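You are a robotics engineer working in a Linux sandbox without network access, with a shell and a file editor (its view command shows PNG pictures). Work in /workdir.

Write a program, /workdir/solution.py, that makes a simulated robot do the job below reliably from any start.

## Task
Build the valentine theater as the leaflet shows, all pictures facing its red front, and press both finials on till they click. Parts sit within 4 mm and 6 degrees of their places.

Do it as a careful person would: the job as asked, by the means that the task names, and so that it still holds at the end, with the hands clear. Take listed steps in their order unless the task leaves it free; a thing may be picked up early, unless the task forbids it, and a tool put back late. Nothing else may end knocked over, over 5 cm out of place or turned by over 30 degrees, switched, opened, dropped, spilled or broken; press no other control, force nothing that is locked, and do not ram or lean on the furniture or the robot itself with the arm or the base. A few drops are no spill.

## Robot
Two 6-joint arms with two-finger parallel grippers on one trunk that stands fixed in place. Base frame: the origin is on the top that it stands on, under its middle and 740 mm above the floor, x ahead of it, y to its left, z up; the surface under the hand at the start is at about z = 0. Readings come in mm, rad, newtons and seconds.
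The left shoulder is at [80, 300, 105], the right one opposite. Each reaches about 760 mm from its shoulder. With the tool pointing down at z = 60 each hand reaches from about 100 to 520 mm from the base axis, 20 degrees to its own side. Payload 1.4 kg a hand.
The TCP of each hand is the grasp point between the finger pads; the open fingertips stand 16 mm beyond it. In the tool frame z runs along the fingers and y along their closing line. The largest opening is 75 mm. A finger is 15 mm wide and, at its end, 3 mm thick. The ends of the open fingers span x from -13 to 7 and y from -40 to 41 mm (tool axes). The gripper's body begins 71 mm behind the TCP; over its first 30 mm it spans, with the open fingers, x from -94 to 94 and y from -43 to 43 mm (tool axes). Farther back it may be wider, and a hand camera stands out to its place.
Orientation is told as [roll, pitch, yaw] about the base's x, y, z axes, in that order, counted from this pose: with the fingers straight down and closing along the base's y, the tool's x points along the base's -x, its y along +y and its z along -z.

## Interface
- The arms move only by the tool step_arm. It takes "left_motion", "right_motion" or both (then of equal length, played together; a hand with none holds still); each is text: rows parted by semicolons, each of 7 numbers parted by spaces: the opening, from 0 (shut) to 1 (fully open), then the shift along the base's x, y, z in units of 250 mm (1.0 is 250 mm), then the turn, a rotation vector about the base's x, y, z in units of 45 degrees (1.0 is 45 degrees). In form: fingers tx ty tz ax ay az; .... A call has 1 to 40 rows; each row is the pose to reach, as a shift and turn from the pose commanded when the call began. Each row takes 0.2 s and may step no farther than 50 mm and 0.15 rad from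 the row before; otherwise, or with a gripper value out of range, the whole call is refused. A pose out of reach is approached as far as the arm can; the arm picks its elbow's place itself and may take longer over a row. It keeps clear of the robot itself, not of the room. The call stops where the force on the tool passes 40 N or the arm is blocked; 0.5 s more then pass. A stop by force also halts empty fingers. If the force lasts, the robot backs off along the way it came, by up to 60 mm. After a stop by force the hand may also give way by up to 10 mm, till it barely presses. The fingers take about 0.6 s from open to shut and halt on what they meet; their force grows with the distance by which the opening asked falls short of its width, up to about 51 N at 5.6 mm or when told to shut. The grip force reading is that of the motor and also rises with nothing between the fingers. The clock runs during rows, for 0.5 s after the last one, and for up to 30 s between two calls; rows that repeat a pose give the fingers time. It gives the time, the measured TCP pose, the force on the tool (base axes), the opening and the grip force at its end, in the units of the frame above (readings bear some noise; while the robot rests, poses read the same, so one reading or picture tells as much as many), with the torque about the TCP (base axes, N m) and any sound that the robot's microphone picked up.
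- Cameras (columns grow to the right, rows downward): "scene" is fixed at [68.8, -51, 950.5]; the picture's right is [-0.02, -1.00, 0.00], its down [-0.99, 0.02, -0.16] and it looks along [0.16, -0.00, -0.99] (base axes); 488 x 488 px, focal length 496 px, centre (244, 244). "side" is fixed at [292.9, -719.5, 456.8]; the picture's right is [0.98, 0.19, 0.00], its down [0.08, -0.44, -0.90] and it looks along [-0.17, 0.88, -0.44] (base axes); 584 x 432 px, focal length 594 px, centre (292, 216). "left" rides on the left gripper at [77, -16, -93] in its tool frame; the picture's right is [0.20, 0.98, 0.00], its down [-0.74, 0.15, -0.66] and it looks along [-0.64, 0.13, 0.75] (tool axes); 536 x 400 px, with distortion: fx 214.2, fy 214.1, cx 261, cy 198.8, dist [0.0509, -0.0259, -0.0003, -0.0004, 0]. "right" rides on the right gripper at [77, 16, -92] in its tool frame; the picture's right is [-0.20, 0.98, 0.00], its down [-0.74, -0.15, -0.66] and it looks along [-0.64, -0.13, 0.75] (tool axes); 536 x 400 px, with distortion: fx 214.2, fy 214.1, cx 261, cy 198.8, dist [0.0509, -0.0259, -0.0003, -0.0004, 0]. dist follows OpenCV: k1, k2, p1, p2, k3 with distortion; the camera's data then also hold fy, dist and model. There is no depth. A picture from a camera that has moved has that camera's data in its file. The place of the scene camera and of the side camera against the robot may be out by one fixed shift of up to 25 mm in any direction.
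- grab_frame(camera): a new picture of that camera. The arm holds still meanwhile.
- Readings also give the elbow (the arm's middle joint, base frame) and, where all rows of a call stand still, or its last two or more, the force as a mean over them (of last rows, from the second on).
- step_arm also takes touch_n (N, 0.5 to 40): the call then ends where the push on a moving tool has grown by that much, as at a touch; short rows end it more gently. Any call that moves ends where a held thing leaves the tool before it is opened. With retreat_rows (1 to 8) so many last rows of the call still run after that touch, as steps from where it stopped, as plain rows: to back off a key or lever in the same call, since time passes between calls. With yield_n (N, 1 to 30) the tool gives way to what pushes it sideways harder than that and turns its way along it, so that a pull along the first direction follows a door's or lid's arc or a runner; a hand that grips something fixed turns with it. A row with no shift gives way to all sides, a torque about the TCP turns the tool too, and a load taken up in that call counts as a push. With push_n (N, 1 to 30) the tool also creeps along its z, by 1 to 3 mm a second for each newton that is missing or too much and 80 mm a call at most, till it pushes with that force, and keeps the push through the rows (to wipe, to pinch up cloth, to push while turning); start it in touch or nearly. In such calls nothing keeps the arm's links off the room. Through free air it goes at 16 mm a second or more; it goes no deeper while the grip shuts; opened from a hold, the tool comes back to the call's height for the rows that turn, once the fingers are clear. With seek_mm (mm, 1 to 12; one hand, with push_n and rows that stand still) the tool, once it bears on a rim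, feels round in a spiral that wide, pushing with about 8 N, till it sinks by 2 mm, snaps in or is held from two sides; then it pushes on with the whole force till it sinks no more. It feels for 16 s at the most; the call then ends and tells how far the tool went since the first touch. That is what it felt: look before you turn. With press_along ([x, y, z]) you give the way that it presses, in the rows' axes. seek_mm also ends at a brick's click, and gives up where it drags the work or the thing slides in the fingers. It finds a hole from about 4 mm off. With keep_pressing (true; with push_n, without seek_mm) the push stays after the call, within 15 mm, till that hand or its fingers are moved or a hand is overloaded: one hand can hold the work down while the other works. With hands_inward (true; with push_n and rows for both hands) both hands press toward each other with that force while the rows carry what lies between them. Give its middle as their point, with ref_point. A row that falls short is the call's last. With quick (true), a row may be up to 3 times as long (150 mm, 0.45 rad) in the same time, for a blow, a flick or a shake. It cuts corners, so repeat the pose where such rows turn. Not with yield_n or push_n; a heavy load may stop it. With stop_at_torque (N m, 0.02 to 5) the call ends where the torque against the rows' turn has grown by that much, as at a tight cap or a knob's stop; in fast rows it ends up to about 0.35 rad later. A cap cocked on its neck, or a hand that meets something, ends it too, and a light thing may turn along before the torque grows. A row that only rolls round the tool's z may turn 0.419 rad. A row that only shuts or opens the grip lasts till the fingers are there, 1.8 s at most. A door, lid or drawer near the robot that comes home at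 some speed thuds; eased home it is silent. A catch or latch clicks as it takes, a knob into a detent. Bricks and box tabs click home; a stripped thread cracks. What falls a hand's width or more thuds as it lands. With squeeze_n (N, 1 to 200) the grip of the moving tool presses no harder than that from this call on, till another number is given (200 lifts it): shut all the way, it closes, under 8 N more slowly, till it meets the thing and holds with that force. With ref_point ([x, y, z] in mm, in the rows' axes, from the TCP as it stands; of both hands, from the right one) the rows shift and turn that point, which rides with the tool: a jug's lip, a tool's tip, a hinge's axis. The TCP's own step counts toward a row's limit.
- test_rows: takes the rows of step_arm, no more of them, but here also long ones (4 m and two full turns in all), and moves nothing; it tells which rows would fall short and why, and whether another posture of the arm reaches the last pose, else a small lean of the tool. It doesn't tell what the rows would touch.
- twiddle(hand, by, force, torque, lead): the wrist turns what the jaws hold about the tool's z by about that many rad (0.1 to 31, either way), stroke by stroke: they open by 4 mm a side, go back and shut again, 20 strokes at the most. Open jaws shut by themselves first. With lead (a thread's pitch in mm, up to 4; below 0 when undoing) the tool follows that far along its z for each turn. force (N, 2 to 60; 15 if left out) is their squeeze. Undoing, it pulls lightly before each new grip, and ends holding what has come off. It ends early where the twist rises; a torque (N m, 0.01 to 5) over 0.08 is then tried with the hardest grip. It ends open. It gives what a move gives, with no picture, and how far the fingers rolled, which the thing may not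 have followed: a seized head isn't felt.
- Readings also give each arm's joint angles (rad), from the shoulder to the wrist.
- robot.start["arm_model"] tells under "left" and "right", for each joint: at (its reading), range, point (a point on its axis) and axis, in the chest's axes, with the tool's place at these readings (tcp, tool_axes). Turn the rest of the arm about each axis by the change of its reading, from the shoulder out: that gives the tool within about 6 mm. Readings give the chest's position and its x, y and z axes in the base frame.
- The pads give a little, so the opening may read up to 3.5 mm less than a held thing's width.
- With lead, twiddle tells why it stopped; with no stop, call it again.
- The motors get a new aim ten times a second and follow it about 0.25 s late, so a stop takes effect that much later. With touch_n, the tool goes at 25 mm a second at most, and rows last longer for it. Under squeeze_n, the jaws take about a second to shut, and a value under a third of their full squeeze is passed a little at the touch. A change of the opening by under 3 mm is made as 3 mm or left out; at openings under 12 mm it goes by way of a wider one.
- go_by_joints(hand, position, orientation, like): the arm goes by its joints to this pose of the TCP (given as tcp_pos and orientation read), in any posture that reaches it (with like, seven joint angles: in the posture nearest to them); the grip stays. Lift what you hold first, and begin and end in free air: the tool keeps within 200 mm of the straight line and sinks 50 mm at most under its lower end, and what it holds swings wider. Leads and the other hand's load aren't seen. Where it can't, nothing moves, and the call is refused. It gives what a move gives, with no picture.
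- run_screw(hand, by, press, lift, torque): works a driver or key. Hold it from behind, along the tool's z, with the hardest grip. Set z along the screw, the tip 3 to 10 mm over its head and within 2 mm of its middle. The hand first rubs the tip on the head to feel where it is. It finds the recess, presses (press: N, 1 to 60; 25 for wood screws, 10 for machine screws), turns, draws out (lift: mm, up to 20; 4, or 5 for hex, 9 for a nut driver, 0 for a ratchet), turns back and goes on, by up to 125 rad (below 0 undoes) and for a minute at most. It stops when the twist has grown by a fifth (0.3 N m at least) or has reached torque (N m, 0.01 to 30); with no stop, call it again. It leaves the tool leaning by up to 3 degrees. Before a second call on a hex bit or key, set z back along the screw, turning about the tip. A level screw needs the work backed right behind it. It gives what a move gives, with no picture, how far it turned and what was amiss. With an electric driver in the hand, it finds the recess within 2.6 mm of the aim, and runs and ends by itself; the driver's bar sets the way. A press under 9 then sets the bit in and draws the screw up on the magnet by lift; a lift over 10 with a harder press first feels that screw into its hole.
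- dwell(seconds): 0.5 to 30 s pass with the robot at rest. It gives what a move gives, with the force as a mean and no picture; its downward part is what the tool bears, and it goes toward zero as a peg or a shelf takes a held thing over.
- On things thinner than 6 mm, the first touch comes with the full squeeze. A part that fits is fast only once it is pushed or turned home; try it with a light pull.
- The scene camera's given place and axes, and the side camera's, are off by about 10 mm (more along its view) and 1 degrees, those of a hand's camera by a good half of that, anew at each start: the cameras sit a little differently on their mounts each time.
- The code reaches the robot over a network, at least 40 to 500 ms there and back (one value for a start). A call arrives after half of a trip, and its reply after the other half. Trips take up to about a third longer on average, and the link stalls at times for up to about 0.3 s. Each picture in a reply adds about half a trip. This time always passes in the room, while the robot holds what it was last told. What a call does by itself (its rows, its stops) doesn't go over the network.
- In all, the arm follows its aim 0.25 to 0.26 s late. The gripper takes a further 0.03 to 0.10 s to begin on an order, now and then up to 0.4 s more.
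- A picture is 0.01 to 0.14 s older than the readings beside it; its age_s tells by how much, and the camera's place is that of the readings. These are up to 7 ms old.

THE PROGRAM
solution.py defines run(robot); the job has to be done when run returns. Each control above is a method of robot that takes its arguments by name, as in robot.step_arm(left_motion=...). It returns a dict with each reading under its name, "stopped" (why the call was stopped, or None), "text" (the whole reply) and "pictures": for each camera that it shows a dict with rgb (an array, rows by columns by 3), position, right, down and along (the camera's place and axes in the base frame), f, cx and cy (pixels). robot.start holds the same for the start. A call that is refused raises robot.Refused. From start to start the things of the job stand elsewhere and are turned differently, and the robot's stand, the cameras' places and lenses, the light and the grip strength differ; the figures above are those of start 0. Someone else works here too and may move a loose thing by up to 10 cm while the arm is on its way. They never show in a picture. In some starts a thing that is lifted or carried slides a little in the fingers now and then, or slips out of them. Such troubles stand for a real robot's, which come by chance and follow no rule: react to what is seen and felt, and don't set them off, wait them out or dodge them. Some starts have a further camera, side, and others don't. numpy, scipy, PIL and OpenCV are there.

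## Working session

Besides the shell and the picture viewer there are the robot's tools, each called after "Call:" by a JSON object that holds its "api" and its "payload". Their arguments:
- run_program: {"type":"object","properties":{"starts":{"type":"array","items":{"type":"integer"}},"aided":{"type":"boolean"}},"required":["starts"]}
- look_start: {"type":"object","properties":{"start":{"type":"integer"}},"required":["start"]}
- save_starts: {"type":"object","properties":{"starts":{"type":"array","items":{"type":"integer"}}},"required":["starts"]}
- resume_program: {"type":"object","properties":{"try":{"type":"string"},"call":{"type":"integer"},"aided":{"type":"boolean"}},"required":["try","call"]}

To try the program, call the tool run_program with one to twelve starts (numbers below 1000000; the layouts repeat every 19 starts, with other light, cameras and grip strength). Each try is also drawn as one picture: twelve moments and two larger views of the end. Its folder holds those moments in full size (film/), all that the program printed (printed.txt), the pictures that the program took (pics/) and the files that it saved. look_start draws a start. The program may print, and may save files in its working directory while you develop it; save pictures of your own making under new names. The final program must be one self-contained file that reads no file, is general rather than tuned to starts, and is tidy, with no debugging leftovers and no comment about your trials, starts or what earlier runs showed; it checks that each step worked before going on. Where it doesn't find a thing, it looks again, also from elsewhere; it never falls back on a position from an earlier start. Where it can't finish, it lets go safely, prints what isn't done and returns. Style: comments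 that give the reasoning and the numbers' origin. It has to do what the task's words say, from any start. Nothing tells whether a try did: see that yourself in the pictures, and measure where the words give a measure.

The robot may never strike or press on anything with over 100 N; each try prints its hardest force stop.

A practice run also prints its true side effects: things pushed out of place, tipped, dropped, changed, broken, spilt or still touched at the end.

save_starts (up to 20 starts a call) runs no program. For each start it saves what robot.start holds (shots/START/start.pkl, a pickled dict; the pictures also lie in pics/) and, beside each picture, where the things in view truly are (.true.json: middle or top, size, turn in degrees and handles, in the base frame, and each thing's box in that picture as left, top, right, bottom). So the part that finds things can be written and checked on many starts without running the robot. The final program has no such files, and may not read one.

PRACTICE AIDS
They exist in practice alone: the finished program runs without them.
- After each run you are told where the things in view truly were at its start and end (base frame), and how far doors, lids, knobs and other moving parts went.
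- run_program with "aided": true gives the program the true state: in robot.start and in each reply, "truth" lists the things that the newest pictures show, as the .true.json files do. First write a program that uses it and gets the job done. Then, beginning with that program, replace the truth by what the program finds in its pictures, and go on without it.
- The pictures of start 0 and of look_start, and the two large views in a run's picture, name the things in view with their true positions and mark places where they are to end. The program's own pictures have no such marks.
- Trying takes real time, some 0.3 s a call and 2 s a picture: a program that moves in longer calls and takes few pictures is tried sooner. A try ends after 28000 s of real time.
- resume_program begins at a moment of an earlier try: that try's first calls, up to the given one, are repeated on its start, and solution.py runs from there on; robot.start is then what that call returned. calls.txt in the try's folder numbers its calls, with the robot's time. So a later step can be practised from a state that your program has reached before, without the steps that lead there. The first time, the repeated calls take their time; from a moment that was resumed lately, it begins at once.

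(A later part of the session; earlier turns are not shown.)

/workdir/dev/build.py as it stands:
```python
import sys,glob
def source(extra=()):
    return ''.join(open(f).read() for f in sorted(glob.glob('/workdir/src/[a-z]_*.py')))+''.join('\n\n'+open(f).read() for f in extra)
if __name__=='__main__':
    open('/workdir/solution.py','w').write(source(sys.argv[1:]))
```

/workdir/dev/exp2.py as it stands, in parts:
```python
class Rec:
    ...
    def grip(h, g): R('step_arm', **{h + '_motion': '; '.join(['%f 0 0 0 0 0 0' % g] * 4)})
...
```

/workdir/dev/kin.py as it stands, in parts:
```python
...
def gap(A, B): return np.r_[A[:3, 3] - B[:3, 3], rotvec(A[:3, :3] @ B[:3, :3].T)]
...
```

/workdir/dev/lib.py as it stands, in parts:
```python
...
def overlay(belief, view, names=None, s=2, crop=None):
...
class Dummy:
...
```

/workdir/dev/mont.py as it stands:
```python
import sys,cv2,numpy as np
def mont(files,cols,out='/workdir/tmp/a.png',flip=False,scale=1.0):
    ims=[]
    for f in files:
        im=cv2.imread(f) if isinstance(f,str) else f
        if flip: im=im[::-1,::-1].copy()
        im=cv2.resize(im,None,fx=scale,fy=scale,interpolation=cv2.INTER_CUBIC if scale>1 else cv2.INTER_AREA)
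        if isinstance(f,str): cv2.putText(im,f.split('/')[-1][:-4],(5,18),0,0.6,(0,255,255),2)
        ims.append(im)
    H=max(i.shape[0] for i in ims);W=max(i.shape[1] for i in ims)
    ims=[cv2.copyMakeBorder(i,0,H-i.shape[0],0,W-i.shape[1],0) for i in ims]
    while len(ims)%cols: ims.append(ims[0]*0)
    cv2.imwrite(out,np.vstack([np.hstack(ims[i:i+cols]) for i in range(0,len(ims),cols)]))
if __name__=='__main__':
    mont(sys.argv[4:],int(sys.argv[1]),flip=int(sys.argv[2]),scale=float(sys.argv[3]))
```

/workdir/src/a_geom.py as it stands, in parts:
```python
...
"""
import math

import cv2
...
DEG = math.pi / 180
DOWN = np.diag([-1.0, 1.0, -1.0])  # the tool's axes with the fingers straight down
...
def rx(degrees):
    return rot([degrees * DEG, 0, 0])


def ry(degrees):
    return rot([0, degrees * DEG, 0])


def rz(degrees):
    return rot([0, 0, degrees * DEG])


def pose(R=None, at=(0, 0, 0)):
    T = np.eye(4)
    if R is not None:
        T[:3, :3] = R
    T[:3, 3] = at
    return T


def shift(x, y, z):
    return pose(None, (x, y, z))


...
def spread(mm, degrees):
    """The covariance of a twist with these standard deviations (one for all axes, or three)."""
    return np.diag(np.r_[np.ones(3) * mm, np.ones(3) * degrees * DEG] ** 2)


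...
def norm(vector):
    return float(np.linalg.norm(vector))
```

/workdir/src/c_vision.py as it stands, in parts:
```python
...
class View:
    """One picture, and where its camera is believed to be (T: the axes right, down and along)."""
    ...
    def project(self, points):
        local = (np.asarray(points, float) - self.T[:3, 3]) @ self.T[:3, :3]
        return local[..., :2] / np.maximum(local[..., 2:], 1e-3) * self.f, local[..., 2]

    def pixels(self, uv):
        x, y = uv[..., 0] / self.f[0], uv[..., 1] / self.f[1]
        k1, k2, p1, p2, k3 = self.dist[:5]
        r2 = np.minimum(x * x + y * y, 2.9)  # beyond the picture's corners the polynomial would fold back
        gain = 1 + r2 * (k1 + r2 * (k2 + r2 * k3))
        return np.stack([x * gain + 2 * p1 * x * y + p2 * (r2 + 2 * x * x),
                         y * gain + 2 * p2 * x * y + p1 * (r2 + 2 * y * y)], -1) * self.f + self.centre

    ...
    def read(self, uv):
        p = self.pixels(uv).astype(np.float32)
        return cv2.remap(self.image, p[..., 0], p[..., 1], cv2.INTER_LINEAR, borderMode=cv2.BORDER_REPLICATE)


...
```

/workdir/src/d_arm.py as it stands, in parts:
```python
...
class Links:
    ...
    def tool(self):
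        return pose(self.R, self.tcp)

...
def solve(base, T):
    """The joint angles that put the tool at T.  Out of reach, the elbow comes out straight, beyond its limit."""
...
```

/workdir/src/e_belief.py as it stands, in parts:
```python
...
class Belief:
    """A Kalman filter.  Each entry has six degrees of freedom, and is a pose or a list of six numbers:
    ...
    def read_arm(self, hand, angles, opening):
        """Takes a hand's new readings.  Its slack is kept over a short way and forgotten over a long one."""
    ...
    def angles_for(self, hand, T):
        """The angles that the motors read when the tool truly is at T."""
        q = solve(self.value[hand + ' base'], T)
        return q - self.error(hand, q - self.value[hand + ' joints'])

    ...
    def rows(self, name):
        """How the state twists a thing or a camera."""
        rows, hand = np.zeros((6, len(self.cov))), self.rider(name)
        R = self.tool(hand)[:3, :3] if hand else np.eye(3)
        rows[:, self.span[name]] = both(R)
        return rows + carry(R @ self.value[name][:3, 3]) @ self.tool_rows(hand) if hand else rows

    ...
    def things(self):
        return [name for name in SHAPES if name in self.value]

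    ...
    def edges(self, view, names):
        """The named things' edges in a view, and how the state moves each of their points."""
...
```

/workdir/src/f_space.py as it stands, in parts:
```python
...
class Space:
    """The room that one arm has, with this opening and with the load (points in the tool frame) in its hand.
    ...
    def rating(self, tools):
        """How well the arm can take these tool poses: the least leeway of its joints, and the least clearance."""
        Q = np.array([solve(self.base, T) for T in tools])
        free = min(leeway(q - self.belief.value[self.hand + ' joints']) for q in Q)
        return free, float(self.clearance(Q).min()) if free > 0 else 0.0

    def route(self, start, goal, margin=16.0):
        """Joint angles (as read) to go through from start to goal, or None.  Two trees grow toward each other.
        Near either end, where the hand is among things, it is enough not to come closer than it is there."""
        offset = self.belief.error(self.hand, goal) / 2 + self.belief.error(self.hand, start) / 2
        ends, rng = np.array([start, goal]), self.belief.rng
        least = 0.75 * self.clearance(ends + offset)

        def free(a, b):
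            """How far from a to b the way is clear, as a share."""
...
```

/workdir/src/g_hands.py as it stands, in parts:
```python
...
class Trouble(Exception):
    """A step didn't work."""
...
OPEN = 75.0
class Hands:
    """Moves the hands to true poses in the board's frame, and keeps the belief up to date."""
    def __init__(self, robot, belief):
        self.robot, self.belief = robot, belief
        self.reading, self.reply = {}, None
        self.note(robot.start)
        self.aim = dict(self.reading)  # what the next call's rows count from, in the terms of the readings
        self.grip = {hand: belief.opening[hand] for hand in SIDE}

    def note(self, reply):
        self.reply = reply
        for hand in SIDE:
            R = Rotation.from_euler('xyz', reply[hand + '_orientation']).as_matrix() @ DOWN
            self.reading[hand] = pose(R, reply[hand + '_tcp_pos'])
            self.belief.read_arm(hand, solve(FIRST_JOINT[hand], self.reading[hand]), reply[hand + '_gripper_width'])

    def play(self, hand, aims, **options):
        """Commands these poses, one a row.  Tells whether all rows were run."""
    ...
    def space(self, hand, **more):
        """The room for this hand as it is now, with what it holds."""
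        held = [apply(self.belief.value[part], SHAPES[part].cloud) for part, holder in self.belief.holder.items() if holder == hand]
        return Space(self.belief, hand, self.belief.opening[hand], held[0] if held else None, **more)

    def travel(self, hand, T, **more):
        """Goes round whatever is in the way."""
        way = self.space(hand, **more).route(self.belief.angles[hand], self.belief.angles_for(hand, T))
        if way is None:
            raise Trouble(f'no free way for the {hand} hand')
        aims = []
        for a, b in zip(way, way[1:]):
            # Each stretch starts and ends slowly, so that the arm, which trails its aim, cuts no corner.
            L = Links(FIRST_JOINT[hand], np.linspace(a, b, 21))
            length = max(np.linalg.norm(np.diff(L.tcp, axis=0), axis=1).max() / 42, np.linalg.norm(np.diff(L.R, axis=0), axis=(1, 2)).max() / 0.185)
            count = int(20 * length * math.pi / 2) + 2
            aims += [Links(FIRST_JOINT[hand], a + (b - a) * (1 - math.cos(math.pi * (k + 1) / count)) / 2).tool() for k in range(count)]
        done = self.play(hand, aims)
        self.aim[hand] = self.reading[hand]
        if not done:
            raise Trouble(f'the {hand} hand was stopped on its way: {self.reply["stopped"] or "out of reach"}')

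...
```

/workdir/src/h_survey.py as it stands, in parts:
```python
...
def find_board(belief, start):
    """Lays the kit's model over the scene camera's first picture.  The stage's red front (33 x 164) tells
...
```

View /workdir/tmp/a.png

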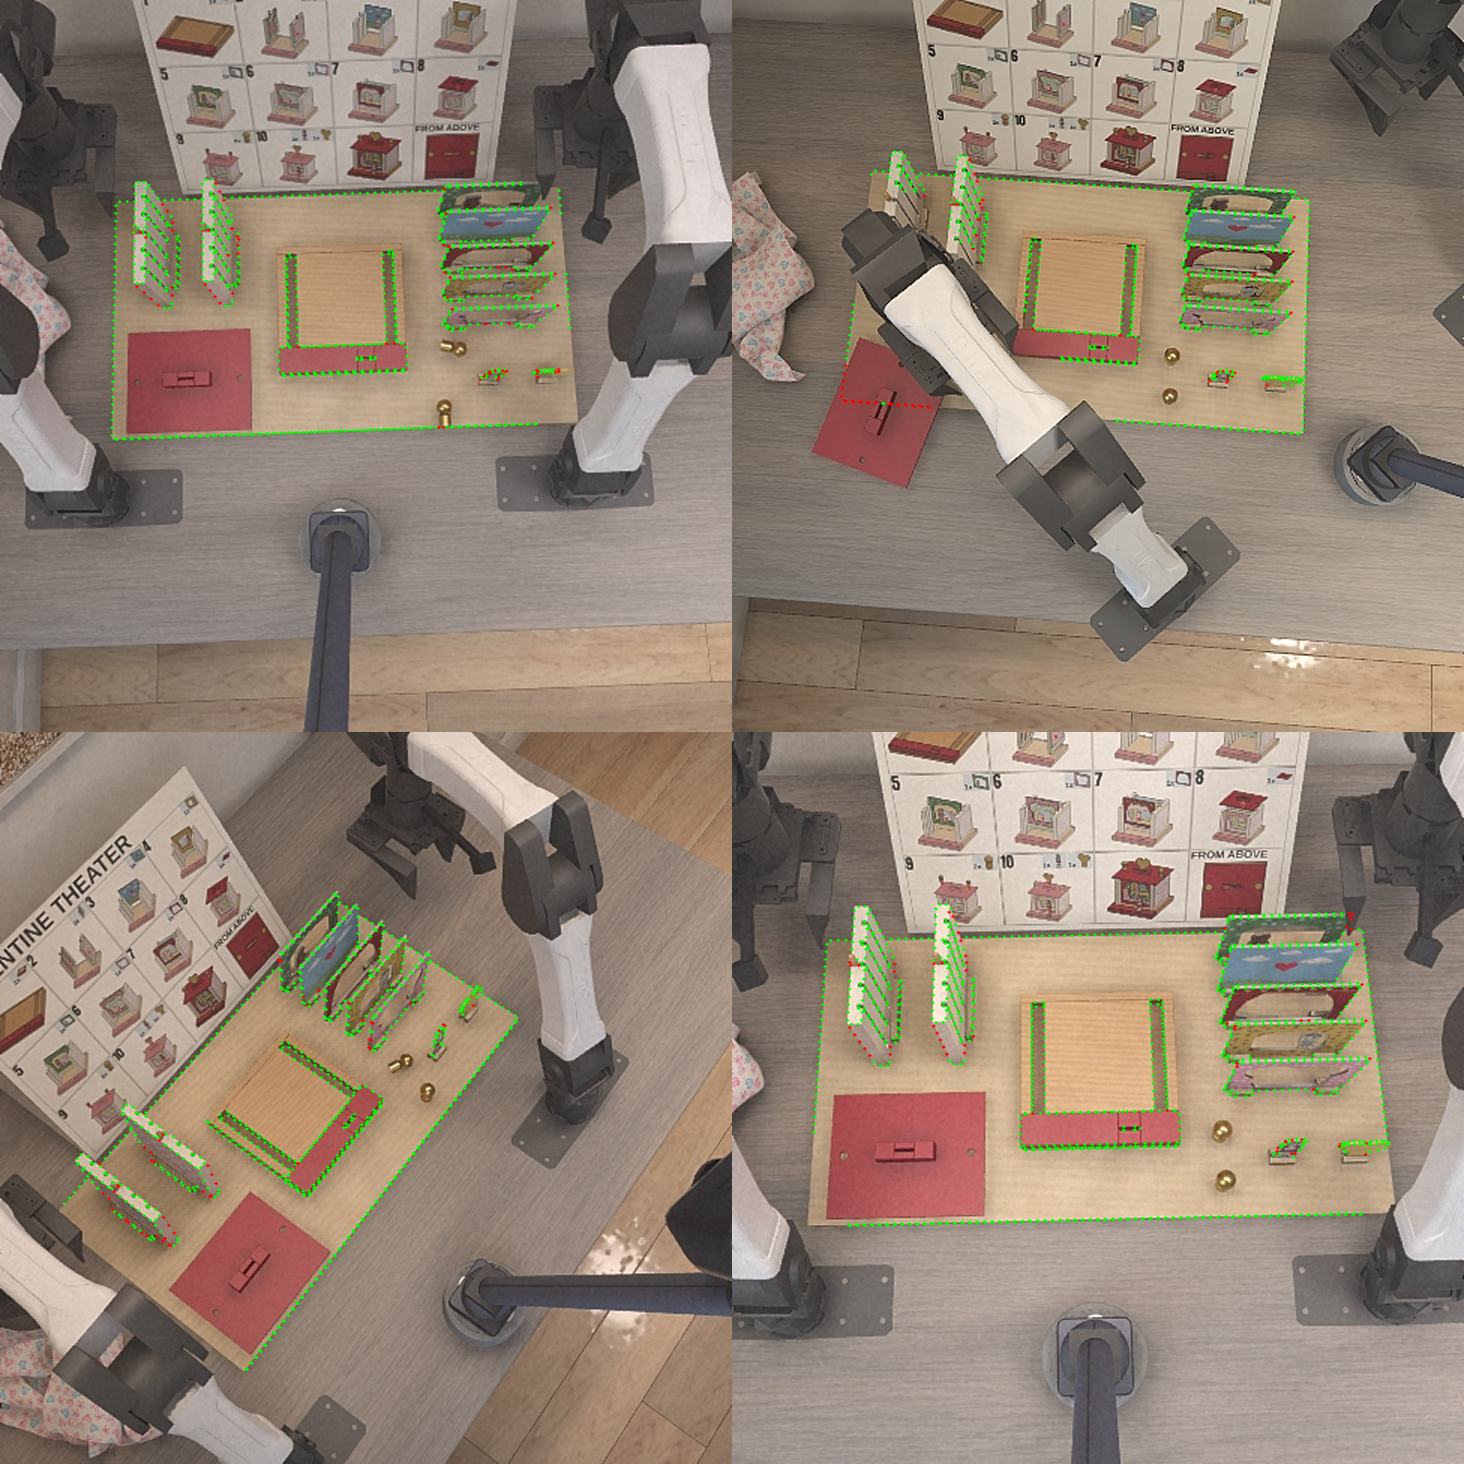

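```bash
cd /workdir && cat > dev/t11.py <<'E'
exec(open('/workdir/dev/lib.py').read())
ims=[]
for k in (12,13,3):
    L=pickle.load(open(f'/workdir/runs/004_start{k}/log.pkl','rb'))
    st=L[0][2]
    b=Belief(); H=Hands(Dummy(st),b); o=find_board(b,st)
    b.set('roof',shift(-88,200,6),spread((3,3,.3),(.2,.2,1)))
    n=dict(left=0,right=0); out=[]
    for i,(name,kw,r) in enumerate(L[1:],1):
        if name=='step_arm': H.note(r); continue
        cam=kw['camera']
        if cam=='scene': continue
        v=View(cam+' camera',r['pictures'][cam])
        t=time.time(); T0=b.pose(v.name)
        if i<34:
            f=b.see([v],names=[f'{cam} finger 1',f'{cam} finger -1'])
            print(i,cam,'fingers',f[v.name],b.value[v.name][:3,3],np.sqrt(np.diag(b.cov)[b.span[v.name]])*[1,1,1,57,57,57],'%.1fs'%(time.time()-t))
            continue
        n[cam]+=1
        f=b.see([v]); e=gap(b.pose(v.name),T0)
        if n[cam]<7 or f[v.name][0]<0.5: print(i,cam,'%.1fs'%(time.time()-t),np.round(f[v.name],2),e[:3],e[3:]/DEG)
        else: out.append(e)
        if n[cam]==1: ims.append(overlay(b,v,s=1))
    out=np.array(out); print('rms',np.sqrt((out**2).mean(0))*[1,1,1,57,57,57])
    for nme in b.things(): print(nme,b.value[nme][:3,3],Rotation.from_matrix(b.value[nme][:3,:3]).as_rotvec()/DEG,end='; ')
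    print()
mont(ims,2)
E
python3 dev/t11.py
```

```text
5 right fingers (0.7201414042016236, 108) [ 87.12  22.67 -93.02] [0.44 0.68 0.55 0.17 0.27 0.26] 0.1s
7 right fingers (0.7546181278945348, 105) [ 86.84  22.64 -93.14] [0.32 0.41 0.43 0.11 0.21 0.17] 0.0s
9 right fingers (0.7291625932016365, 85) [ 86.9   22.03 -93.4 ] [0.27 0.28 0.38 0.09 0.18 0.12] 0.0s
11 right fingers (0.3960247804922177, 64) [ 86.97  21.99 -93.03] [0.25 0.26 0.35 0.08 0.17 0.11] 0.0s
13 right fingers (0.7121185005582342, 108) [ 87.1   22.06 -93.08] [0.21 0.23 0.3  0.07 0.15 0.1 ] 0.0s
19 left fingers (0.6585611148293257, 124) [ 73.06 -12.93 -87.81] [0.33 0.86 0.43 0.22 0.23 0.32] 0.1s
21 left fingers (0.663014936904042, 121) [ 72.92 -12.59 -87.8 ] [0.24 0.46 0.33 0.13 0.18 0.19] 0.1s
23 left fingers (0.7455561787847517, 116) [ 72.74 -12.79 -87.91] [0.2  0.26 0.3  0.09 0.15 0.11] 0.1s
25 left fingers (0.29521064618495674, 69) [ 72.74 -12.82 -87.68] [0.19 0.23 0.28 0.08 0.15 0.1 ] 0.0s
27 left fingers (0.6521732813292492, 124) [ 72.81 -12.81 -87.67] [0.16 0.22 0.24 0.07 0.12 0.09] 0.1s
37 right 0.5s [   0.69 1039.  ] [  0.64 -17.02  -4.56] [-3.28 -0.04  0.15]
39 right 0.2s [  0.75 606.  ] [ 1.73 -0.37 -0.45] [ 0.5  -0.41 -0.05]
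41 right 0.2s [  0.62 508.  ] [ 0.5  -0.95 -0.54] [ 0.19 -0.07 -0.22]
43 right 0.2s [  0.73 998.  ] [-0.6  -0.37  0.51] [-0.14  0.06  0.16]
45 right 0.3s [   0.72 1056.  ] [0.74 0.54 1.72] [-0.01  0.07 -0.25]
47 right 0.2s [  0.78 584.  ] [0.78 0.31 0.32] [ 0.15  0.01 -0.  ]
103 left 0.3s [  0.56 483.  ] [ -6.45 -13.05   0.51] [-0.81 -0.01 -0.6 ]
105 left 0.2s [  0.65 523.  ] [ 1.24  0.91 -0.2 ] [ 0.16 -0.05  0.21]
107 left 0.3s [  0.68 784.  ] [ 0.59  0.98 -0.76] [-0.05  0.17  0.1 ]
109 left 0.2s [  0.56 599.  ] [-0.14 -0.33  0.18] [ 0.13 -0.12  0.12]
111 left 0.2s [  0.7 813. ] [-0.16 -0.59 -0.12] [0.2  0.06 0.16]
113 left 0.2s [  0.67 710.  ] [ 0.02  0.87 -0.51] [ 0.09 -0.11  0.25]
125 left 0.1s [  0.45 455.  ] [ 0.46  0.47 -0.26] [-0.06 -0.09  0.14]
rms [0.53 0.53 0.43 0.09 0.07 0.13]
board [-0.  0.  0.] [-0.  0. -0.]; stage [0.01 0.06 0.04] [-0.01  0.08 -0.05]; wall_a [ 72.08 150.11   6.06] [ 0.04  0.06 -0.05]; wall_b [ 72.08 230.11   6.07] [-0.    0.09 -0.05]; roof [-88.03 200.56   6.29] [ 0.06  0.03 -0.02]; cat [-100.02 -187.39    6.  ] [-0.31 -0.09  0.35]; heart [ -99.83 -262.29    6.09] [ 0.14 -0.23 -0.28]; blue [  89.27 -195.16    5.93] [0.09 0.03 0.03]; yellow [  13.09 -194.91    6.03] [ 0.13 -2.75 -0.02]; green [ 127.69 -195.15    5.83] [-0.07 -2.93 -0.33]; pink [ -24.96 -195.07    6.14] [ 0.05 -2.89 -0.06]; curtain [  51.19 -195.13    5.84] [ 0.06 -2.68  0.02]; room [0. 0. 0.] [0. 0. 0.]; leaflet [168.   0.   0.] [  0.  -54.2   0. ]; 
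5 right fingers (0.6913211590128783, 125) [ 73.18  14.25 -87.27] [0.33 0.81 0.42 0.21 0.23 0.31] 0.1s
7 right fingers (0.7316999295905366, 121) [ 73.05  14.18 -87.26] [0.23 0.41 0.33 0.12 0.17 0.17] 0.0s
9 right fingers (0.7887454990782472, 126) [ 72.87  14.23 -87.4 ] [0.19 0.22 0.29 0.08 0.15 0.1 ] 0.0s
11 right fingers (0.31248049272617706, 69) [ 72.9   14.23 -87.15] [0.18 0.2  0.28 0.08 0.14 0.09] 0.0s
13 right fingers (0.685297151326343, 125) [ 72.97  14.23 -87.2 ] [0.15 0.19 0.23 0.07 0.12 0.08] 0.0s
19 left fingers (0.6756544353399205, 122) [ 69.11 -12.12 -90.14] [0.34 0.95 0.41 0.25 0.23 0.35] 0.1s
21 left fingers (0.6888183814861181, 117) [ 69.02 -11.94 -90.19] [0.24 0.49 0.32 0.14 0.17 0.2 ] 0.1s
23 left fingers (0.7269481822887174, 113) [ 68.85 -12.   -90.27] [0.2  0.28 0.28 0.09 0.15 0.12] 0.1s
25 left fingers (0.2949314673373245, 67) [ 68.85 -12.   -90.05] [0.19 0.26 0.27 0.09 0.14 0.11] 0.0s
27 left fingers (0.6706961310198547, 122) [ 68.95 -11.99 -90.08] [0.16 0.24 0.23 0.08 0.12 0.1 ] 0.0s
37 right 0.6s [   0.68 1106.  ] [-21.09  23.98   3.48] [ 4.15  0.48 -0.44]
39 right 0.2s [  0.74 639.  ] [ 1.85 -0.96  0.6 ] [ 0.44 -0.34 -0.25]
41 right 0.2s [  0.71 594.  ] [-0.88 -0.09  0.09] [0.04 0.09 0.13]
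43 right 0.2s [  0.72 825.  ] [0.69 0.13 0.65] [-0.06  0.04 -0.15]
45 right 0.3s [  0.73 841.  ] [1.52 0.34 1.18] [-0.1   0.01 -0.31]
47 right 0.3s [   0.71 1000.  ] [-1.51  0.78  0.3 ] [-0.08  0.16  0.14]
103 left 0.4s [  0.57 715.  ] [-7.33 11.41 -0.99] [-1.11  0.06 -0.89]
105 left 0.2s [  0.46 532.  ] [0.7  0.34 0.2 ] [-0.08 -0.37  0.32]
107 left 0.2s [  0.64 546.  ] [-0.51  0.77 -0.93] [-0.28  0.08  0.01]
109 left 0.2s [  0.62 556.  ] [ 1.1  -0.02  0.2 ] [ 0.09 -0.03  0.21]
111 left 0.3s [  0.73 976.  ] [ 0.27 -0.31  0.15] [ 0.13  0.17 -0.04]
113 left 0.2s [  0.61 527.  ] [0.26 0.27 0.43] [ 0.07  0.06 -0.06]
117 left 0.2s [  0.47 564.  ] [0.26 0.17 0.1 ] [ 0.05 -0.05  0.06]
145 left 0.1s [  0.47 462.  ] [0.19 0.41 0.37] [-0.03 -0.04  0.07]
165 left 0.2s [  0.48 482.  ] [ 0.32 -0.74  0.66] [-0.05 -0.07  0.1 ]
rms [0.53 0.38 0.42 0.09 0.08 0.12]
board [ 0. -0.  0.] [-0.  0. -0.]; stage [ 0.01  0.04 -0.01] [-0.01  0.06 -0.03]; wall_a [ 72.14 150.09   6.11] [ 0.04  0.04 -0.03]; wall_b [ 72.04 230.09   6.15] [ 0.02  0.08 -0.03]; roof [-88.04 200.45   6.3 ] [ 0.01  0.11 -0.01]; cat [-100.25 -189.64    6.03] [ 0.36 -1.72 -0.41]; heart [ -99.94 -262.3     6.12] [ 0.2  -0.18 -0.23]; blue [  89.16 -194.95    5.9 ] [ 0.16  0.04 -0.02]; yellow [  13.09 -194.78    5.96] [ 0.2  -2.78 -0.02]; green [ 127.74 -195.04    5.71] [ 0.03 -2.97 -0.18]; pink [ -24.96 -195.1     6.07] [ 0.07 -2.89 -0.06]; curtain [  51.29 -195.1     5.72] [ 0.12 -2.76  0.02]; room [0. 0. 0.] [0. 0. 0.]; leaflet [168.   0.   0.] [  0.  -54.2   0. ]; 
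5 right fingers (0.677510450783145, 137) [ 70.43  12.72 -84.17] [0.29 0.79 0.39 0.21 0.22 0.3 ] 0.1s
7 right fingers (0.7205353023299209, 128) [ 70.27  12.43 -84.14] [0.21 0.38 0.3  0.12 0.17 0.16] 0.0s
9 right fingers (0.7596791253539538, 125) [ 70.11  12.54 -84.27] [0.18 0.24 0.27 0.08 0.14 0.11] 0.0s
11 right fingers (0.3066739210248747, 75) [ 70.13  12.55 -84.06] [0.17 0.22 0.26 0.08 0.14 0.1 ] 0.0s
13 right fingers (0.6657926336940672, 137) [ 70.23  12.56 -84.11] [0.14 0.2  0.21 0.07 0.12 0.09] 0.0s
19 left fingers (0.661147038554634, 134) [ 69.08 -11.77 -84.65] [0.29 0.83 0.39 0.23 0.22 0.32] 0.1s
21 left fingers (0.672186268938405, 128) [ 68.92 -11.52 -84.65] [0.21 0.45 0.3  0.13 0.17 0.18] 0.1s
23 left fingers (0.7169750638368053, 126) [ 68.82 -11.43 -84.76] [0.18 0.27 0.27 0.09 0.15 0.12] 0.1s
25 left fingers (0.27602548674397065, 74) [ 68.85 -11.47 -84.55] [0.17 0.24 0.26 0.08 0.14 0.11] 0.1s
27 left fingers (0.6522723356413572, 135) [ 68.94 -11.47 -84.6 ] [0.14 0.22 0.22 0.08 0.12 0.09] 0.1s
37 right 0.4s [   0.69 1108.  ] [ 2.08  4.29 -0.  ] [-0.24 -0.01 -0.01]
39 right 0.2s [  0.73 674.  ] [ 0.98 -0.61 -1.06] [ 0.05 -0.13 -0.04]
41 right 0.2s [  0.73 641.  ] [ 0.21 -0.05 -0.15] [ 0.15 -0.03  0.03]
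43 right 0.2s [  0.72 850.  ] [ 0.82 -0.44 -0.01] [ 0.08 -0.03 -0.03]
45 right 0.3s [  0.71 832.  ] [ 1.29 -0.23  0.21] [-0.14 -0.   -0.4 ]
47 right 0.2s [  0.78 518.  ] [0.41 0.94 0.85] [ 0.18 -0.09 -0.02]
103 left 0.4s [  0.67 840.  ] [ 2.1   2.28 -0.69] [-0.4   0.19  0.62]
105 left 0.2s [  0.59 549.  ] [ 0.79  2.57 -0.37] [0.19 0.71 0.09]
107 left 0.2s [  0.58 878.  ] [ 0.67  0.23 -0.05] [-0.02  0.04  0.18]
109 left 0.2s [  0.47 542.  ] [-0.23 -0.07 -0.22] [-0.03 -0.01  0.11]
111 left 0.3s [  0.68 932.  ] [ 0.57  0.13 -0.05] [ 0.12 -0.    0.05]
113 left 0.2s [  0.56 704.  ] [ 0.47 -0.28  0.11] [-0.06 -0.16  0.14]
129 left 0.1s [  0.47 456.  ] [0.32 0.51 0.72] [ 0.   -0.03  0.17]
149 left 0.2s [  0.5 489. ] [ 0.11 -0.69  0.22] [-0.04 -0.04  0.06]
rms [0.45 0.35 0.35 0.08 0.08 0.11]
board [-0.  0. -0.] [-0.  0.  0.]; stage [0.02 0.03 0.01] [ 0.    0.05 -0.02]; wall_a [ 72.06 150.08   6.12] [ 0.03  0.07 -0.04]; wall_b [ 72.07 230.12   6.22] [ 0.07  0.05 -0.03]; roof [-88.02 200.46   6.34] [0.08 0.08 0.01]; cat [ -99.84 -187.33    6.51] [ 0.09 -0.16  0.3 ]; heart [-100.02 -262.05    6.11] [ 0.24 -0.04 -0.18]; blue [  89.07 -195.08    5.92] [0.15 0.11 0.04]; yellow [  13.12 -194.88    5.98] [ 0.15 -2.81 -0.02]; green [ 127.61 -195.16    5.86] [-0.02 -2.96 -0.27]; pink [ -24.9  -195.12    6.08] [ 0.07 -2.93 -0.06]; curtain [  51.26 -195.15    5.77] [ 0.08 -2.73  0.03]; room [0. 0. 0.] [0. 0. 0.]; leaflet [168.   0.   0.] [  0.  -54.2   0. ]; 
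```

```bash
cd /workdir && cat > src/i_eyes.py <<'E'

class Eyes:
    """Chooses where to look from, and looks."""

    def __init__(self, hands):
        self.hands, self.belief = hands, hands.belief

    def look(self, *cameras, unsure=(), names=None):
        return self.belief.see([self.hands.view(camera) for camera in cameras], unsure, names)

    def vantages(self, hand, target, distance, margin, count, more=()):
        """Tool poses from which the hand's camera has the target before it, clear of the fingers."""
        belief, rng, found = self.belief, self.belief.rng, []
        space, eye = self.hands.space(hand, more=more), belief.value[hand + ' camera'][:3, 3]
        x, y = (target - belief.value[hand + ' base'][:3, 3])[:2]
        for _ in range(1500):
            R = rz(math.atan2(y, x) / DEG + rng.normal(0, 35)) @ ry(rng.uniform(-80, 15)) @ rx(rng.normal(0, 10)) @ DOWN
            sight = R @ (rng.uniform(-0.7, 0.1), rng.normal(0, 0.2), 1)
            T = pose(R, target - sight / norm(sight) * rng.uniform(*distance) - R @ eye)
            free, clear = space.rating([T])
            if free > 0.12 and clear > margin:
                found.append(T)
                if len(found) == count:
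                    break
        return found

    def doubt_after(self, hand, T, names, rows):
        """The variance that would be left in rows(belief) after a look from the tool pose T."""
        trial = copy.deepcopy(self.belief)
        trial.read_arm(hand, trial.angles_for(hand, T), trial.opening[hand])
        E, J = trial.edges(self.hands.lenses[hand], names)
        cov = np.linalg.solve(np.eye(len(trial.cov)) + trial.cov @ (J.T * (0.6 * E.weight)) @ J, trial.cov)
        return float(np.trace(rows(trial) @ cov @ rows(trial).T))

    def watch(self, hand, target, names, rows, distance=(120, 220), margin=25, more=()):
        """Takes the hand to where its camera tells most about rows(belief).  Tells whether there is such a place."""
        places = self.vantages(hand, np.array(target, float), distance, margin, 14, more)
        for T in sorted(places, key=lambda T: self.doubt_after(hand, T, names, rows))[:3]:
            if self.hands.way(hand, T):
                self.hands.travel(hand, T)
                return True
        return False

    def rise(self, hand):
        """From the start, where the fingers may hang between the walls, straight up; the arm gets no higher
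        than 170 mm unless it also tilts the tool."""
        hands, start = self.hands, self.hands.reading[hand]
        aims = [pose(ry(-np.interp(z, (150, 170, 300), (0, 10, 45))) @ start[:3, :3], (*start[:2, 3], z))
                for z in np.linspace(start[2, 3], 300, 16)[1:]]
        hands.play(hand, aims)
        hands.aim[hand] = hands.reading[hand]

    def calibrate(self, hand):
        """Learns the camera's mount from the fingers' outlines, and the arm's errors from views of the kit."""
        belief, fingers, good = self.belief, [f'{hand} finger {side}' for side in (-1, 1)], 0
        for attempt in range(9):
            # Until a first view has fitted, the arm's place is unsure by some 20 mm, so it keeps far off.
            target = np.array((0, SIDE[hand] * (0, -70, 90, -20)[good], 30.0))
            places = self.vantages(hand, target, (190, 300) if good else (270, 360), 30 if good else 60, 12)
            steep = [T for T in places if T[2, 2] < -0.85] or places
            places = places if good > 1 else steep  # with the fingers before the light board
            places.sort(key=lambda T: -norm(belief.angles_for(hand, T) - belief.angles[hand]) * (good > 0))
            place = next((T for T in places if self.hands.way(hand, T)), None)
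            if place is None:
                continue
            self.hands.grip[hand] = (OPEN, 25, 50, OPEN)[good]
            self.hands.travel(hand, place, margin=25 if good else 50)
            view, before = self.hands.view(hand), (belief.value, belief.cov.copy())
            met = belief.see([view], names=fingers)[view.name][0], belief.see([view])[view.name][0]
            if min(met) > 0.42:
                good += 1
            else:
                belief.value, belief.cov = before
            if good == 4:
                return
        if good < 2:
            raise Trouble(f"the {hand} hand's camera doesn't make out the kit")
E
python3 - <<'E'
p='/workdir/src/g_hands.py'; s=open(p).read()
s=s.replace('''    def travel(self, hand, T, **more):
        """Goes round whatever is in the way."""
        way = self.space(hand, **more).route(self.belief.angles[hand], self.belief.angles_for(hand, T))
        if way is None:''','''    def way(self, hand, T, margin=16.0, **more):
        return self.space(hand, **more).route(self.belief.angles[hand], self.belief.angles_for(hand, T), margin)

    def travel(self, hand, T, **more):
        """Goes round whatever is in the way."""
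        way = self.way(hand, T, **more) or self.way(hand, T, **dict(more, margin=8.0))
        if way is None:''')
s=s.replace("return Space(self.belief, hand, self.belief.opening[hand],","return Space(self.belief, hand, max(self.belief.opening[hand], self.grip[hand]),")
s=s.replace("        self.grip = {hand: belief.opening[hand] for hand in SIDE}\n","        self.grip = {hand: belief.opening[hand] for hand in SIDE}\n        self.lenses = {hand: View(hand + ' camera', robot.start['pictures'][hand]) for hand in SIDE}\n")
open(p,'w').write(s)
p='/workdir/src/f_space.py'; s=open(p).read()
s=s.replace("def route(self, start, goal, margin=16.0):","def route(self, start, goal, margin):")
open(p,'w').write(s)
p='/workdir/src/a_geom.py'; s=open(p).read()
s=s.replace("import math\n","import copy\nimport math\n")
open(p,'w').write(s)
E
cat > dev/harness.py <<'E'
import pickle, time, zlib, base64, traceback
np.set_printoptions(precision=2, suppress=True, linewidth=200)
class Rec:
    """Logs every call; pictures are kept as PNG files by the runner, so only their data go into the log."""
    def __init__(s, robot):
        s._r = robot; s.start = robot.start; s.Refused = robot.Refused; s.log = []; s.n = 0; s.states = []; s.truth = {}
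        s.keep(robot.start)
    def keep(s, r):
        if r.get('truth'): s.truth = r['truth']
    def __getattr__(s, name):
        def call(**kw):
            r = getattr(s._r, name)(**kw); s.n += 1; s.keep(r)
            q = dict(r)
            if q.get('pictures'):
                q['pictures'] = {c: dict(p, rgb=cv2.imencode('.jpg', p['rgb'], [cv2.IMWRITE_JPEG_QUALITY, 97, cv2.IMWRITE_JPEG_SAMPLING_FACTOR, cv2.IMWRITE_JPEG_SAMPLING_FACTOR_444])[1]) for c, p in q['pictures'].items()}
            s.log.append((name, kw, q))
            for k in r:
                if 'out of reach' in k or 'sound' in k or 'heard' in k or (k == 'stopped' and r[k]): print(f'  [{s.n}]', k, r[k])
            return r
        return call
REC = None
def dump(b): return dict(value=dict(b.value), cov=b.cov.astype(np.float32), span=dict(b.span), holder=dict(b.holder), angles=dict(b.angles), opening=dict(b.opening), play=dict(b.play), mast=getattr(b, 'mast', None))
_see = Belief.see
def see(self, views, unsure=(), names=None):
    before = dump(self); f = _see(self, views, unsure, names)
    if REC is not None and hasattr(self, 'mast'):
        REC.states.append(dict(n=REC.n, cams=[v.name for v in views], unsure=unsure, names=names, before=before, after=dict(self.value), fit=f))
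    return f
Belief.see = see
def say(*a): print(f'[{REC.n}]', *a)
def tw(t): return np.r_[t[:3], t[3:] / DEG]
def logged(robot, main):
    global REC
    REC = Rec(robot)
    try: main(REC)
    except Exception: traceback.print_exc(); print(traceback.format_exc())
    finally:
        st = dict(robot.start)
        pickle.dump(dict(start=st, log=REC.log, states=REC.states), open('log.pkl', 'wb'))
E
cat > dev/exp3.py <<'E'
def main(robot):
    b = Belief(); H = Hands(robot, b); o = find_board(b, robot.start); E = Eyes(H)
    for h in SIDE: E.rise(h)
    for h in ('left', 'right'):
        home = b.tool(h)
        E.calibrate(h); say(h, 'calibrated', [(np.round(s['fit'][s['cams'][0]], 2)) for s in REC.states[-8:]], b.value[h + ' joints'] / DEG)
        if h == 'left': H.travel(h, home)
    h = 'right'
    more = [(np.eye(4), ((-160, -30), (-170, -90), (0, 42))), (np.eye(4), ((-230, -10), (100, 330), (0, 30)))]
    for target, n, d in (((-75, -125, 20), 5, (90, 150)), ((-127, -125, 20), 4, (90, 150)), ((-100, -188, 50), 6, (80, 150)), ((-100, -262, 40), 4, (80, 150)), ((50, -195, 70), 2, (150, 250))):
        for T in E.vantages(h, np.array(target, float), d, 14, n, more):
            if H.way(h, T, more=more):
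                H.travel(h, T, more=more); f = E.look(h); say(target, np.round(f[h + ' camera'], 2), tw(gap(T, b.tool(h))))
    H.travel(h, home, more=more)
    h = 'left'
    for target, n, d in (((-100, -188, 50), 4, (100, 200)), ((50, -195, 70), 2, (150, 250))):
        for T in E.vantages(h, np.array(target, float), d, 14, n, more):
            if H.way(h, T, more=more):
                H.travel(h, T, more=more); f = E.look(h); say(target, np.round(f[h + ' camera'], 2), tw(gap(T, b.tool(h))))
def run(robot): logged(robot, main)
E
cat >> dev/lib.py <<'E'
def load(run):
    d = glob.glob(f'/workdir/runs/{run}*')[0]
    D = pickle.load(open(d + '/log.pkl', 'rb')); D['dir'] = d
    return D
def picture(D, n):
    """view for call number n (1-based)"""
    name, kw, r = D['log'][n - 1]; c = kw['camera']; p = dict(r['pictures'][c]); p['rgb'] = cv2.imdecode(p['rgb'], 1)
    return View(c + ' camera', p)
def state(D, s, after=True):
    b = Belief(); b.__dict__.update(copy.deepcopy(s['before'])); b.cov = b.cov.astype(float)
    if after: b.value = dict(s['after'])
    views = []
    for c in s['cams']:
        n = max(i + 1 for i in range(s['n']) if D['log'][i][0] == 'grab_frame' and D['log'][i][1]['camera'] + ' camera' == c)
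        views.append(picture(D, n))
    for v in views: v.T = b.pose(v.name)
    return b, views
E
python3 dev/build.py dev/harness.py dev/exp3.py && python3 -c "import solution"
```

```text
(no output)
```

Call:
{"api": "run_program", "payload": {"starts": [8,2], "aided": true}}

```text
start 8: the program ran to its end; ended at 205 s after 78 calls; force stops 0; side effects: none; picture: runs/005_start8/film.png
truly, at the start (base frame, mm): grooved side wall middle [417.0, 90.0, 76.0], turned -90.0 degrees; grooved side wall middle [417.0, 170.0, 76.0], turned -90.0 degrees; red scenery card middle [393.0, -255.0, 60.0], turned -90.0 degrees; pink scenery card middle [317.0, -255.0, 60.0], turned -90.0 degrees; green scenery card middle [469.0, -255.0, 60.0], turned -90.0 degrees; yellow scenery card middle [355.0, -255.0, 60.0], turned -90.0 degrees; blue scenery card middle [434.0, -255.0, 60.0], turned -90.0 degrees; theater roof middle [257.0, 140.0, 17.0], turned -90.0 degrees; gold heart crest middle [245.0, -322.0, 35.0], turned -90.0 degrees; cat actor figure middle [245.0, -248.0, 43.0], turned -90.0 degrees; gold finial middle [272.0, -202.0, 16.0], turned 134.0 degrees; gold finial middle [218.0, -185.0, 23.0], turned -90.0 degrees; tea towel middle [343.0, 377.0, 22.0], its own corners [[479.0, 391.0, 1.0], [359.0, 439.0, 1.0], [216.0, 293.0, 1.0], [323.0, 430.0, 30.0]], 20% lying open; theater stage middle [343.0, -60.0, 16.0], turned -90.0 degrees; theater board middle [345.0, -60.0, 10.0], turned -90.0 degrees; theater leaflet middle [610.0, -60.0, 133.0], turned -90.0 degrees
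truly, at the end (base frame, mm): grooved side wall middle [417.0, 90.0, 76.0], turned -90.0 degrees; grooved side wall middle [417.0, 170.0, 76.0], turned -90.0 degrees; red scenery card middle [393.0, -255.0, 60.0], turned -90.0 degrees; pink scenery card middle [317.0, -255.0, 60.0], turned -90.0 degrees; green scenery card middle [469.0, -255.0, 60.0], turned -90.0 degrees; yellow scenery card middle [355.0, -255.0, 60.0], turned -90.0 degrees; blue scenery card middle [434.0, -255.0, 60.0], turned -90.0 degrees; theater roof middle [257.0, 140.0, 17.0], turned -90.0 degrees; gold heart crest middle [245.0, -322.0, 35.0], turned -90.0 degrees; cat actor figure middle [245.0, -248.0, 43.0], turned -90.0 degrees; gold finial middle [272.0, -202.0, 16.0], turned 134.0 degrees; gold finial middle [218.0, -185.0, 23.0], turned -90.0 degrees; theater stage middle [343.0, -60.0, 16.0], turned -90.0 degrees; theater board middle [345.0, -60.0, 10.0], turned -90.0 degrees; theater leaflet middle [610.0, -60.0, 133.0], turned -90.0 degrees
.  ]), array([  0.66, 537.  ]), array([ 0.63, 92.  ]), array([  0.6, 481. ]), array([ 0.78, 91.  ]), array([  0.43, 508.  ]), array([ 0.77, 96.  ]), array([  0.53, 458.  ])] [ 0.    0.27 -0.03  0.94  0.71  2.74]
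[19] right calibrated [array([ 0.75, 96.  ]), array([  0.71, 868.  ]), array([ 0.71, 76.  ]), array([  0.67, 494.  ]), array([ 0.78, 96.  ]), array([  0.62, 601.  ]), array([ 0.74, 82.  ]), array([  0.72, 719.  ])] [-0.    0.36  0.11  0.88 -0.7   1.7 ]
[21] (-75, -125, 20) [  0.72 753.  ] [-0.48  0.68  1.56 -0.16 -0.67 -0.33]
[23] (-75, -125, 20) [  0.53 489.  ] [-1.02  0.06  0.11  0.01 -0.23  0.36]
[26] (-75, -125, 20) [  0.66 438.  ] [-1.02  0.29 -1.45 -0.51 -0.38  0.02]
[28] (-75, -125, 20) [  0.68 713.  ] [ 0.57  0.39  1.13  0.35 -0.25  0.04]
[30] (-75, -125, 20) [  0.55 534.  ] [ 0.12 -1.26 -0.45  0.09  0.34 -0.22]
[32] (-127, -125, 20) [  0.62 866.  ] [-0.35  1.62 -0.74 -0.13  0.03  0.49]
[34] (-127, -125, 20) [  0.67 817.  ] [ 0.4  -0.3  -0.23 -0.1   0.23 -0.03]
[36] (-127, -125, 20) [  0.66 850.  ] [-0.18 -0.47  0.07  0.54 -0.01 -0.03]
[38] (-127, -125, 20) [  0.69 496.  ] [-0.15  2.2   0.23  0.13 -0.61  0.55]
[40] (-100, -188, 50) [  0.57 496.  ] [-0.36  0.45 -0.56  0.4  -0.24 -0.2 ]
[42] (-100, -188, 50) [  0.52 483.  ] [-0.3   0.57 -0.35  0.01 -0.11 -0.06]
[45] (-100, -188, 50) [  0.61 375.  ] [-0.9  -0.42  0.11 -0.37 -0.09 -0.23]
[48] (-100, -188, 50) [  0.65 419.  ] [ 0.24  0.63 -0.34 -0.03 -0.3   0.13]
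[50] (-100, -188, 50) [  0.49 355.  ] [-0.13  0.5  -0.63 -0.23 -0.06  0.15]
[52] (-100, -188, 50) [  0.65 474.  ] [ 0.87 -0.18  0.38 -0.26  0.03  0.01]
[54] (-100, -262, 40) [  0.47 521.  ] [-1.46 -0.21  0.03  0.12  0.33  0.11]
[56] (-100, -262, 40) [  0.5 178. ] [-1.25  1.16 -0.73  0.07  0.3  -0.14]
[58] (-100, -262, 40) [  0.66 301.  ] [ 1.61  0.24  1.23  0.14 -0.37 -0.44]
[61] (-100, -262, 40) [  0.52 653.  ] [-1.24  1.42  0.92  0.18 -0.52  0.4 ]
[63] (50, -195, 70) [  0.74 677.  ] [ 1.2  -0.63 -0.9  -0.24  0.6  -0.69]
[65] (50, -195, 70) [  0.73 322.  ] [-1.62  0.32  0.78  0.22 -0.54  0.36]
[68] (-100, -188, 50) [  0.4 264. ] [ 1.26 -1.4   1.02 -0.09  0.08 -0.41]
[70] (-100, -188, 50) [  0.52 500.  ] [ 2.05  1.02 -0.94  0.43 -0.32  0.32]
[72] (-100, -188, 50) [  0.62 610.  ] [-3.75 -1.12 -0.11 -0.09  0.21  0.27]
[74] (-100, -188, 50) [  0.41 267.  ] [ 1.89  0.08 -1.06 -0.17 -0.26 -0.44]
[76] (50, -195, 70) [  0.36 255.  ] [-0.65 -0.24  3.17 -0.4  -0.    0.07]
[78] (50, -195, 70) [  0.63 513.  ] [-1.51 -0.78 -2.1   0.14  0.25 -0.03]

start 2: the program ran to its end; ended at 0 s after 1 calls; force stops 0; side effects: none; picture: runs/005_start2/film.png
truly, at the start (base frame, mm): grooved side wall middle [571.0, 193.0, 76.0], turned -135.0 degrees; grooved side wall middle [627.0, 250.0, 76.0], turned -135.0 degrees; red scenery card middle [310.0, -34.0, 60.0], turned -135.0 degrees; pink scenery card middle [256.0, 20.0, 60.0], turned -135.0 degrees; green scenery card middle [364.0, -88.0, 60.0], turned -135.0 degrees; yellow scenery card middle [283.0, -7.0, 60.0], turned -135.0 degrees; blue scenery card middle [339.0, -63.0, 60.0], turned -135.0 degrees; theater roof middle [464.0, 431.0, 16.0], turned 119.0 degrees; gold heart crest middle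 [158.0, 23.0, 35.0], turned -135.0 degrees; cat actor figure middle [210.0, 76.0, 43.0], turned -135.0 degrees; gold finial middle [272.0, 103.0, 23.0], turned -135.0 degrees; gold finial middle [235.0, 139.0, 23.0], turned -135.0 degrees; theater stage middle [412.0, 139.0, 16.0], turned -135.0 degrees; theater board middle [414.0, 138.0, 10.0], turned -135.0 degrees; tea towel middle [721.0, 448.0, 22.0], its own corners [[828.0, 362.0, 1.0], [777.0, 481.0, 1.0], [572.0, 478.0, 1.0], [745.0, 500.0, 30.0]], 20% lying open; theater leaflet middle [601.0, -49.0, 133.0], turned -135.0 degrees
truly, at the end (base frame, mm): grooved side wall middle [571.0, 193.0, 76.0], turned -135.0 degrees; grooved side wall middle [627.0, 250.0, 76.0], turned -135.0 degrees; red scenery card middle [310.0, -34.0, 60.0], turned -135.0 degrees; pink scenery card middle [256.0, 20.0, 60.0], turned -135.0 degrees; green scenery card middle [364.0, -88.0, 60.0], turned -135.0 degrees; yellow scenery card middle [283.0, -7.0, 60.0], turned -135.0 degrees; blue scenery card middle [339.0, -63.0, 60.0], turned -135.0 degrees; theater roof middle [464.0, 431.0, 16.0], turned 119.0 degrees; gold heart crest middle [158.0, 23.0, 35.0], turned -135.0 degrees; cat actor figure middle [210.0, 76.0, 43.0], turned -135.0 degrees; gold finial middle [272.0, 103.0, 23.0], turned -135.0 degrees; gold finial middle [235.0, 139.0, 23.0], turned -135.0 degrees; theater stage middle [412.0, 139.0, 16.0], turned -135.0 degrees; theater board middle [414.0, 138.0, 10.0], turned -135.0 degrees; tea towel middle [721.0, 448.0, 22.0], its own corners [[828.0, 362.0, 1.0], [777.0, 481.0, 1.0], [572.0, 478.0, 1.0], [745.0, 500.0, 30.0]], 20% lying open; theater leaflet middle [601.0, -49.0, 133.0], turned -135.0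 degrees
Traceback (most recent call last):
  File "solution.py", line 1132, in logged
    try: main(REC)
         ~~~~^^^^^
  File "solution.py", line 1141, in main
    for h in SIDE: E.rise(h)
                   ~~~~~~^^^
  File "solution.py", line 1068, in rise
    hands.play(hand, aims)
    ~~~~~~~~~~^^^^^^^^^^^^
  File "solution.py", line 894, in play
    self.note(self.robot.step_arm(**{hand + '_motion': text}, **options))
              ~~~~~~~~~~~~~~~~~~~^^^^^^^^^^^^^^^^^^^^^^^^^^^^^^^^^^^^^^^
  File "solution.py", line 1109, in call
    r = getattr(s._r, name)(**kw); s.n += 1; s.keep(r)
Refused: 1.00133 is not a number from 0 to 1
Traceback (most recent call last):
  File "solution.py", line 1132, in logged
    try: main(REC)
         ~~~~^^^^^
  File "solution.py", line 1141, in main
    for h in SIDE: E.rise(h)
                   ~~~~~~^^^
  File "solution.py", line 1068, in rise
    hands.play(hand, aims)
    ~~~~~~~~~~^^^^^^^^^^^^
  File "solution.py", line 894, in play
    self.note(self.robot.step_arm(**{hand + '_motion': text}, **options))
              ~~~~~~~~~~~~~~~~~~~^^^^^^^^^^^^^^^^^^^^^^^^^^^^^^^^^^^^^^^
  File "solution.py", line 1109, in call
    r = getattr(s._r, name)(**kw); s.n += 1; s.keep(r)
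Refused: 1.00133 is not a number from 0 to 1
```

```bash
cd /workdir && sed -i 's/self.grip = {hand: belief.opening\[hand\] for hand in SIDE}/self.grip = dict(left=OPEN, right=OPEN)/' src/g_hands.py && cat > dev/t12.py <<'E'
exec(open('/workdir/dev/lib.py').read())
D=load('005_start8')
def crop(v,p,r,out=300):
    c=v.pixels(v.project(np.array(p,float))[0]); z=v.project(np.array(p,float))[1]
    # virtual upright camera aimed at p
    f=np.array(p)-v.T[:3,3]; d=norm(f); f=f/d; right=np.cross(f,(0,0,1)); right/=norm(right); down=np.cross(f,right)
    a=np.linspace(-r,r,out); P=np.array(p)+a[None,:,None]*right+a[:,None,None]*down
    return np.clip(cv2.remap(v.image,*np.moveaxis(v.pixels(v.project(P)[0]).astype(np.float32),-1,0),cv2.INTER_CUBIC)[:,:,::-1]*128,0,255).astype(np.uint8)
if __name__=='__main__':
  ims=[]
  for s in D['states']:
    if s['n']<21 or s['n']>38: continue
    b,(v,)=state(D,s)
    for p in ((-73,-142,16),(-127,-125,23)): ims.append(crop(v,p,28,240))
  mont(ims,6)
E
python3 dev/t12.py
```

```text
(no output)
```

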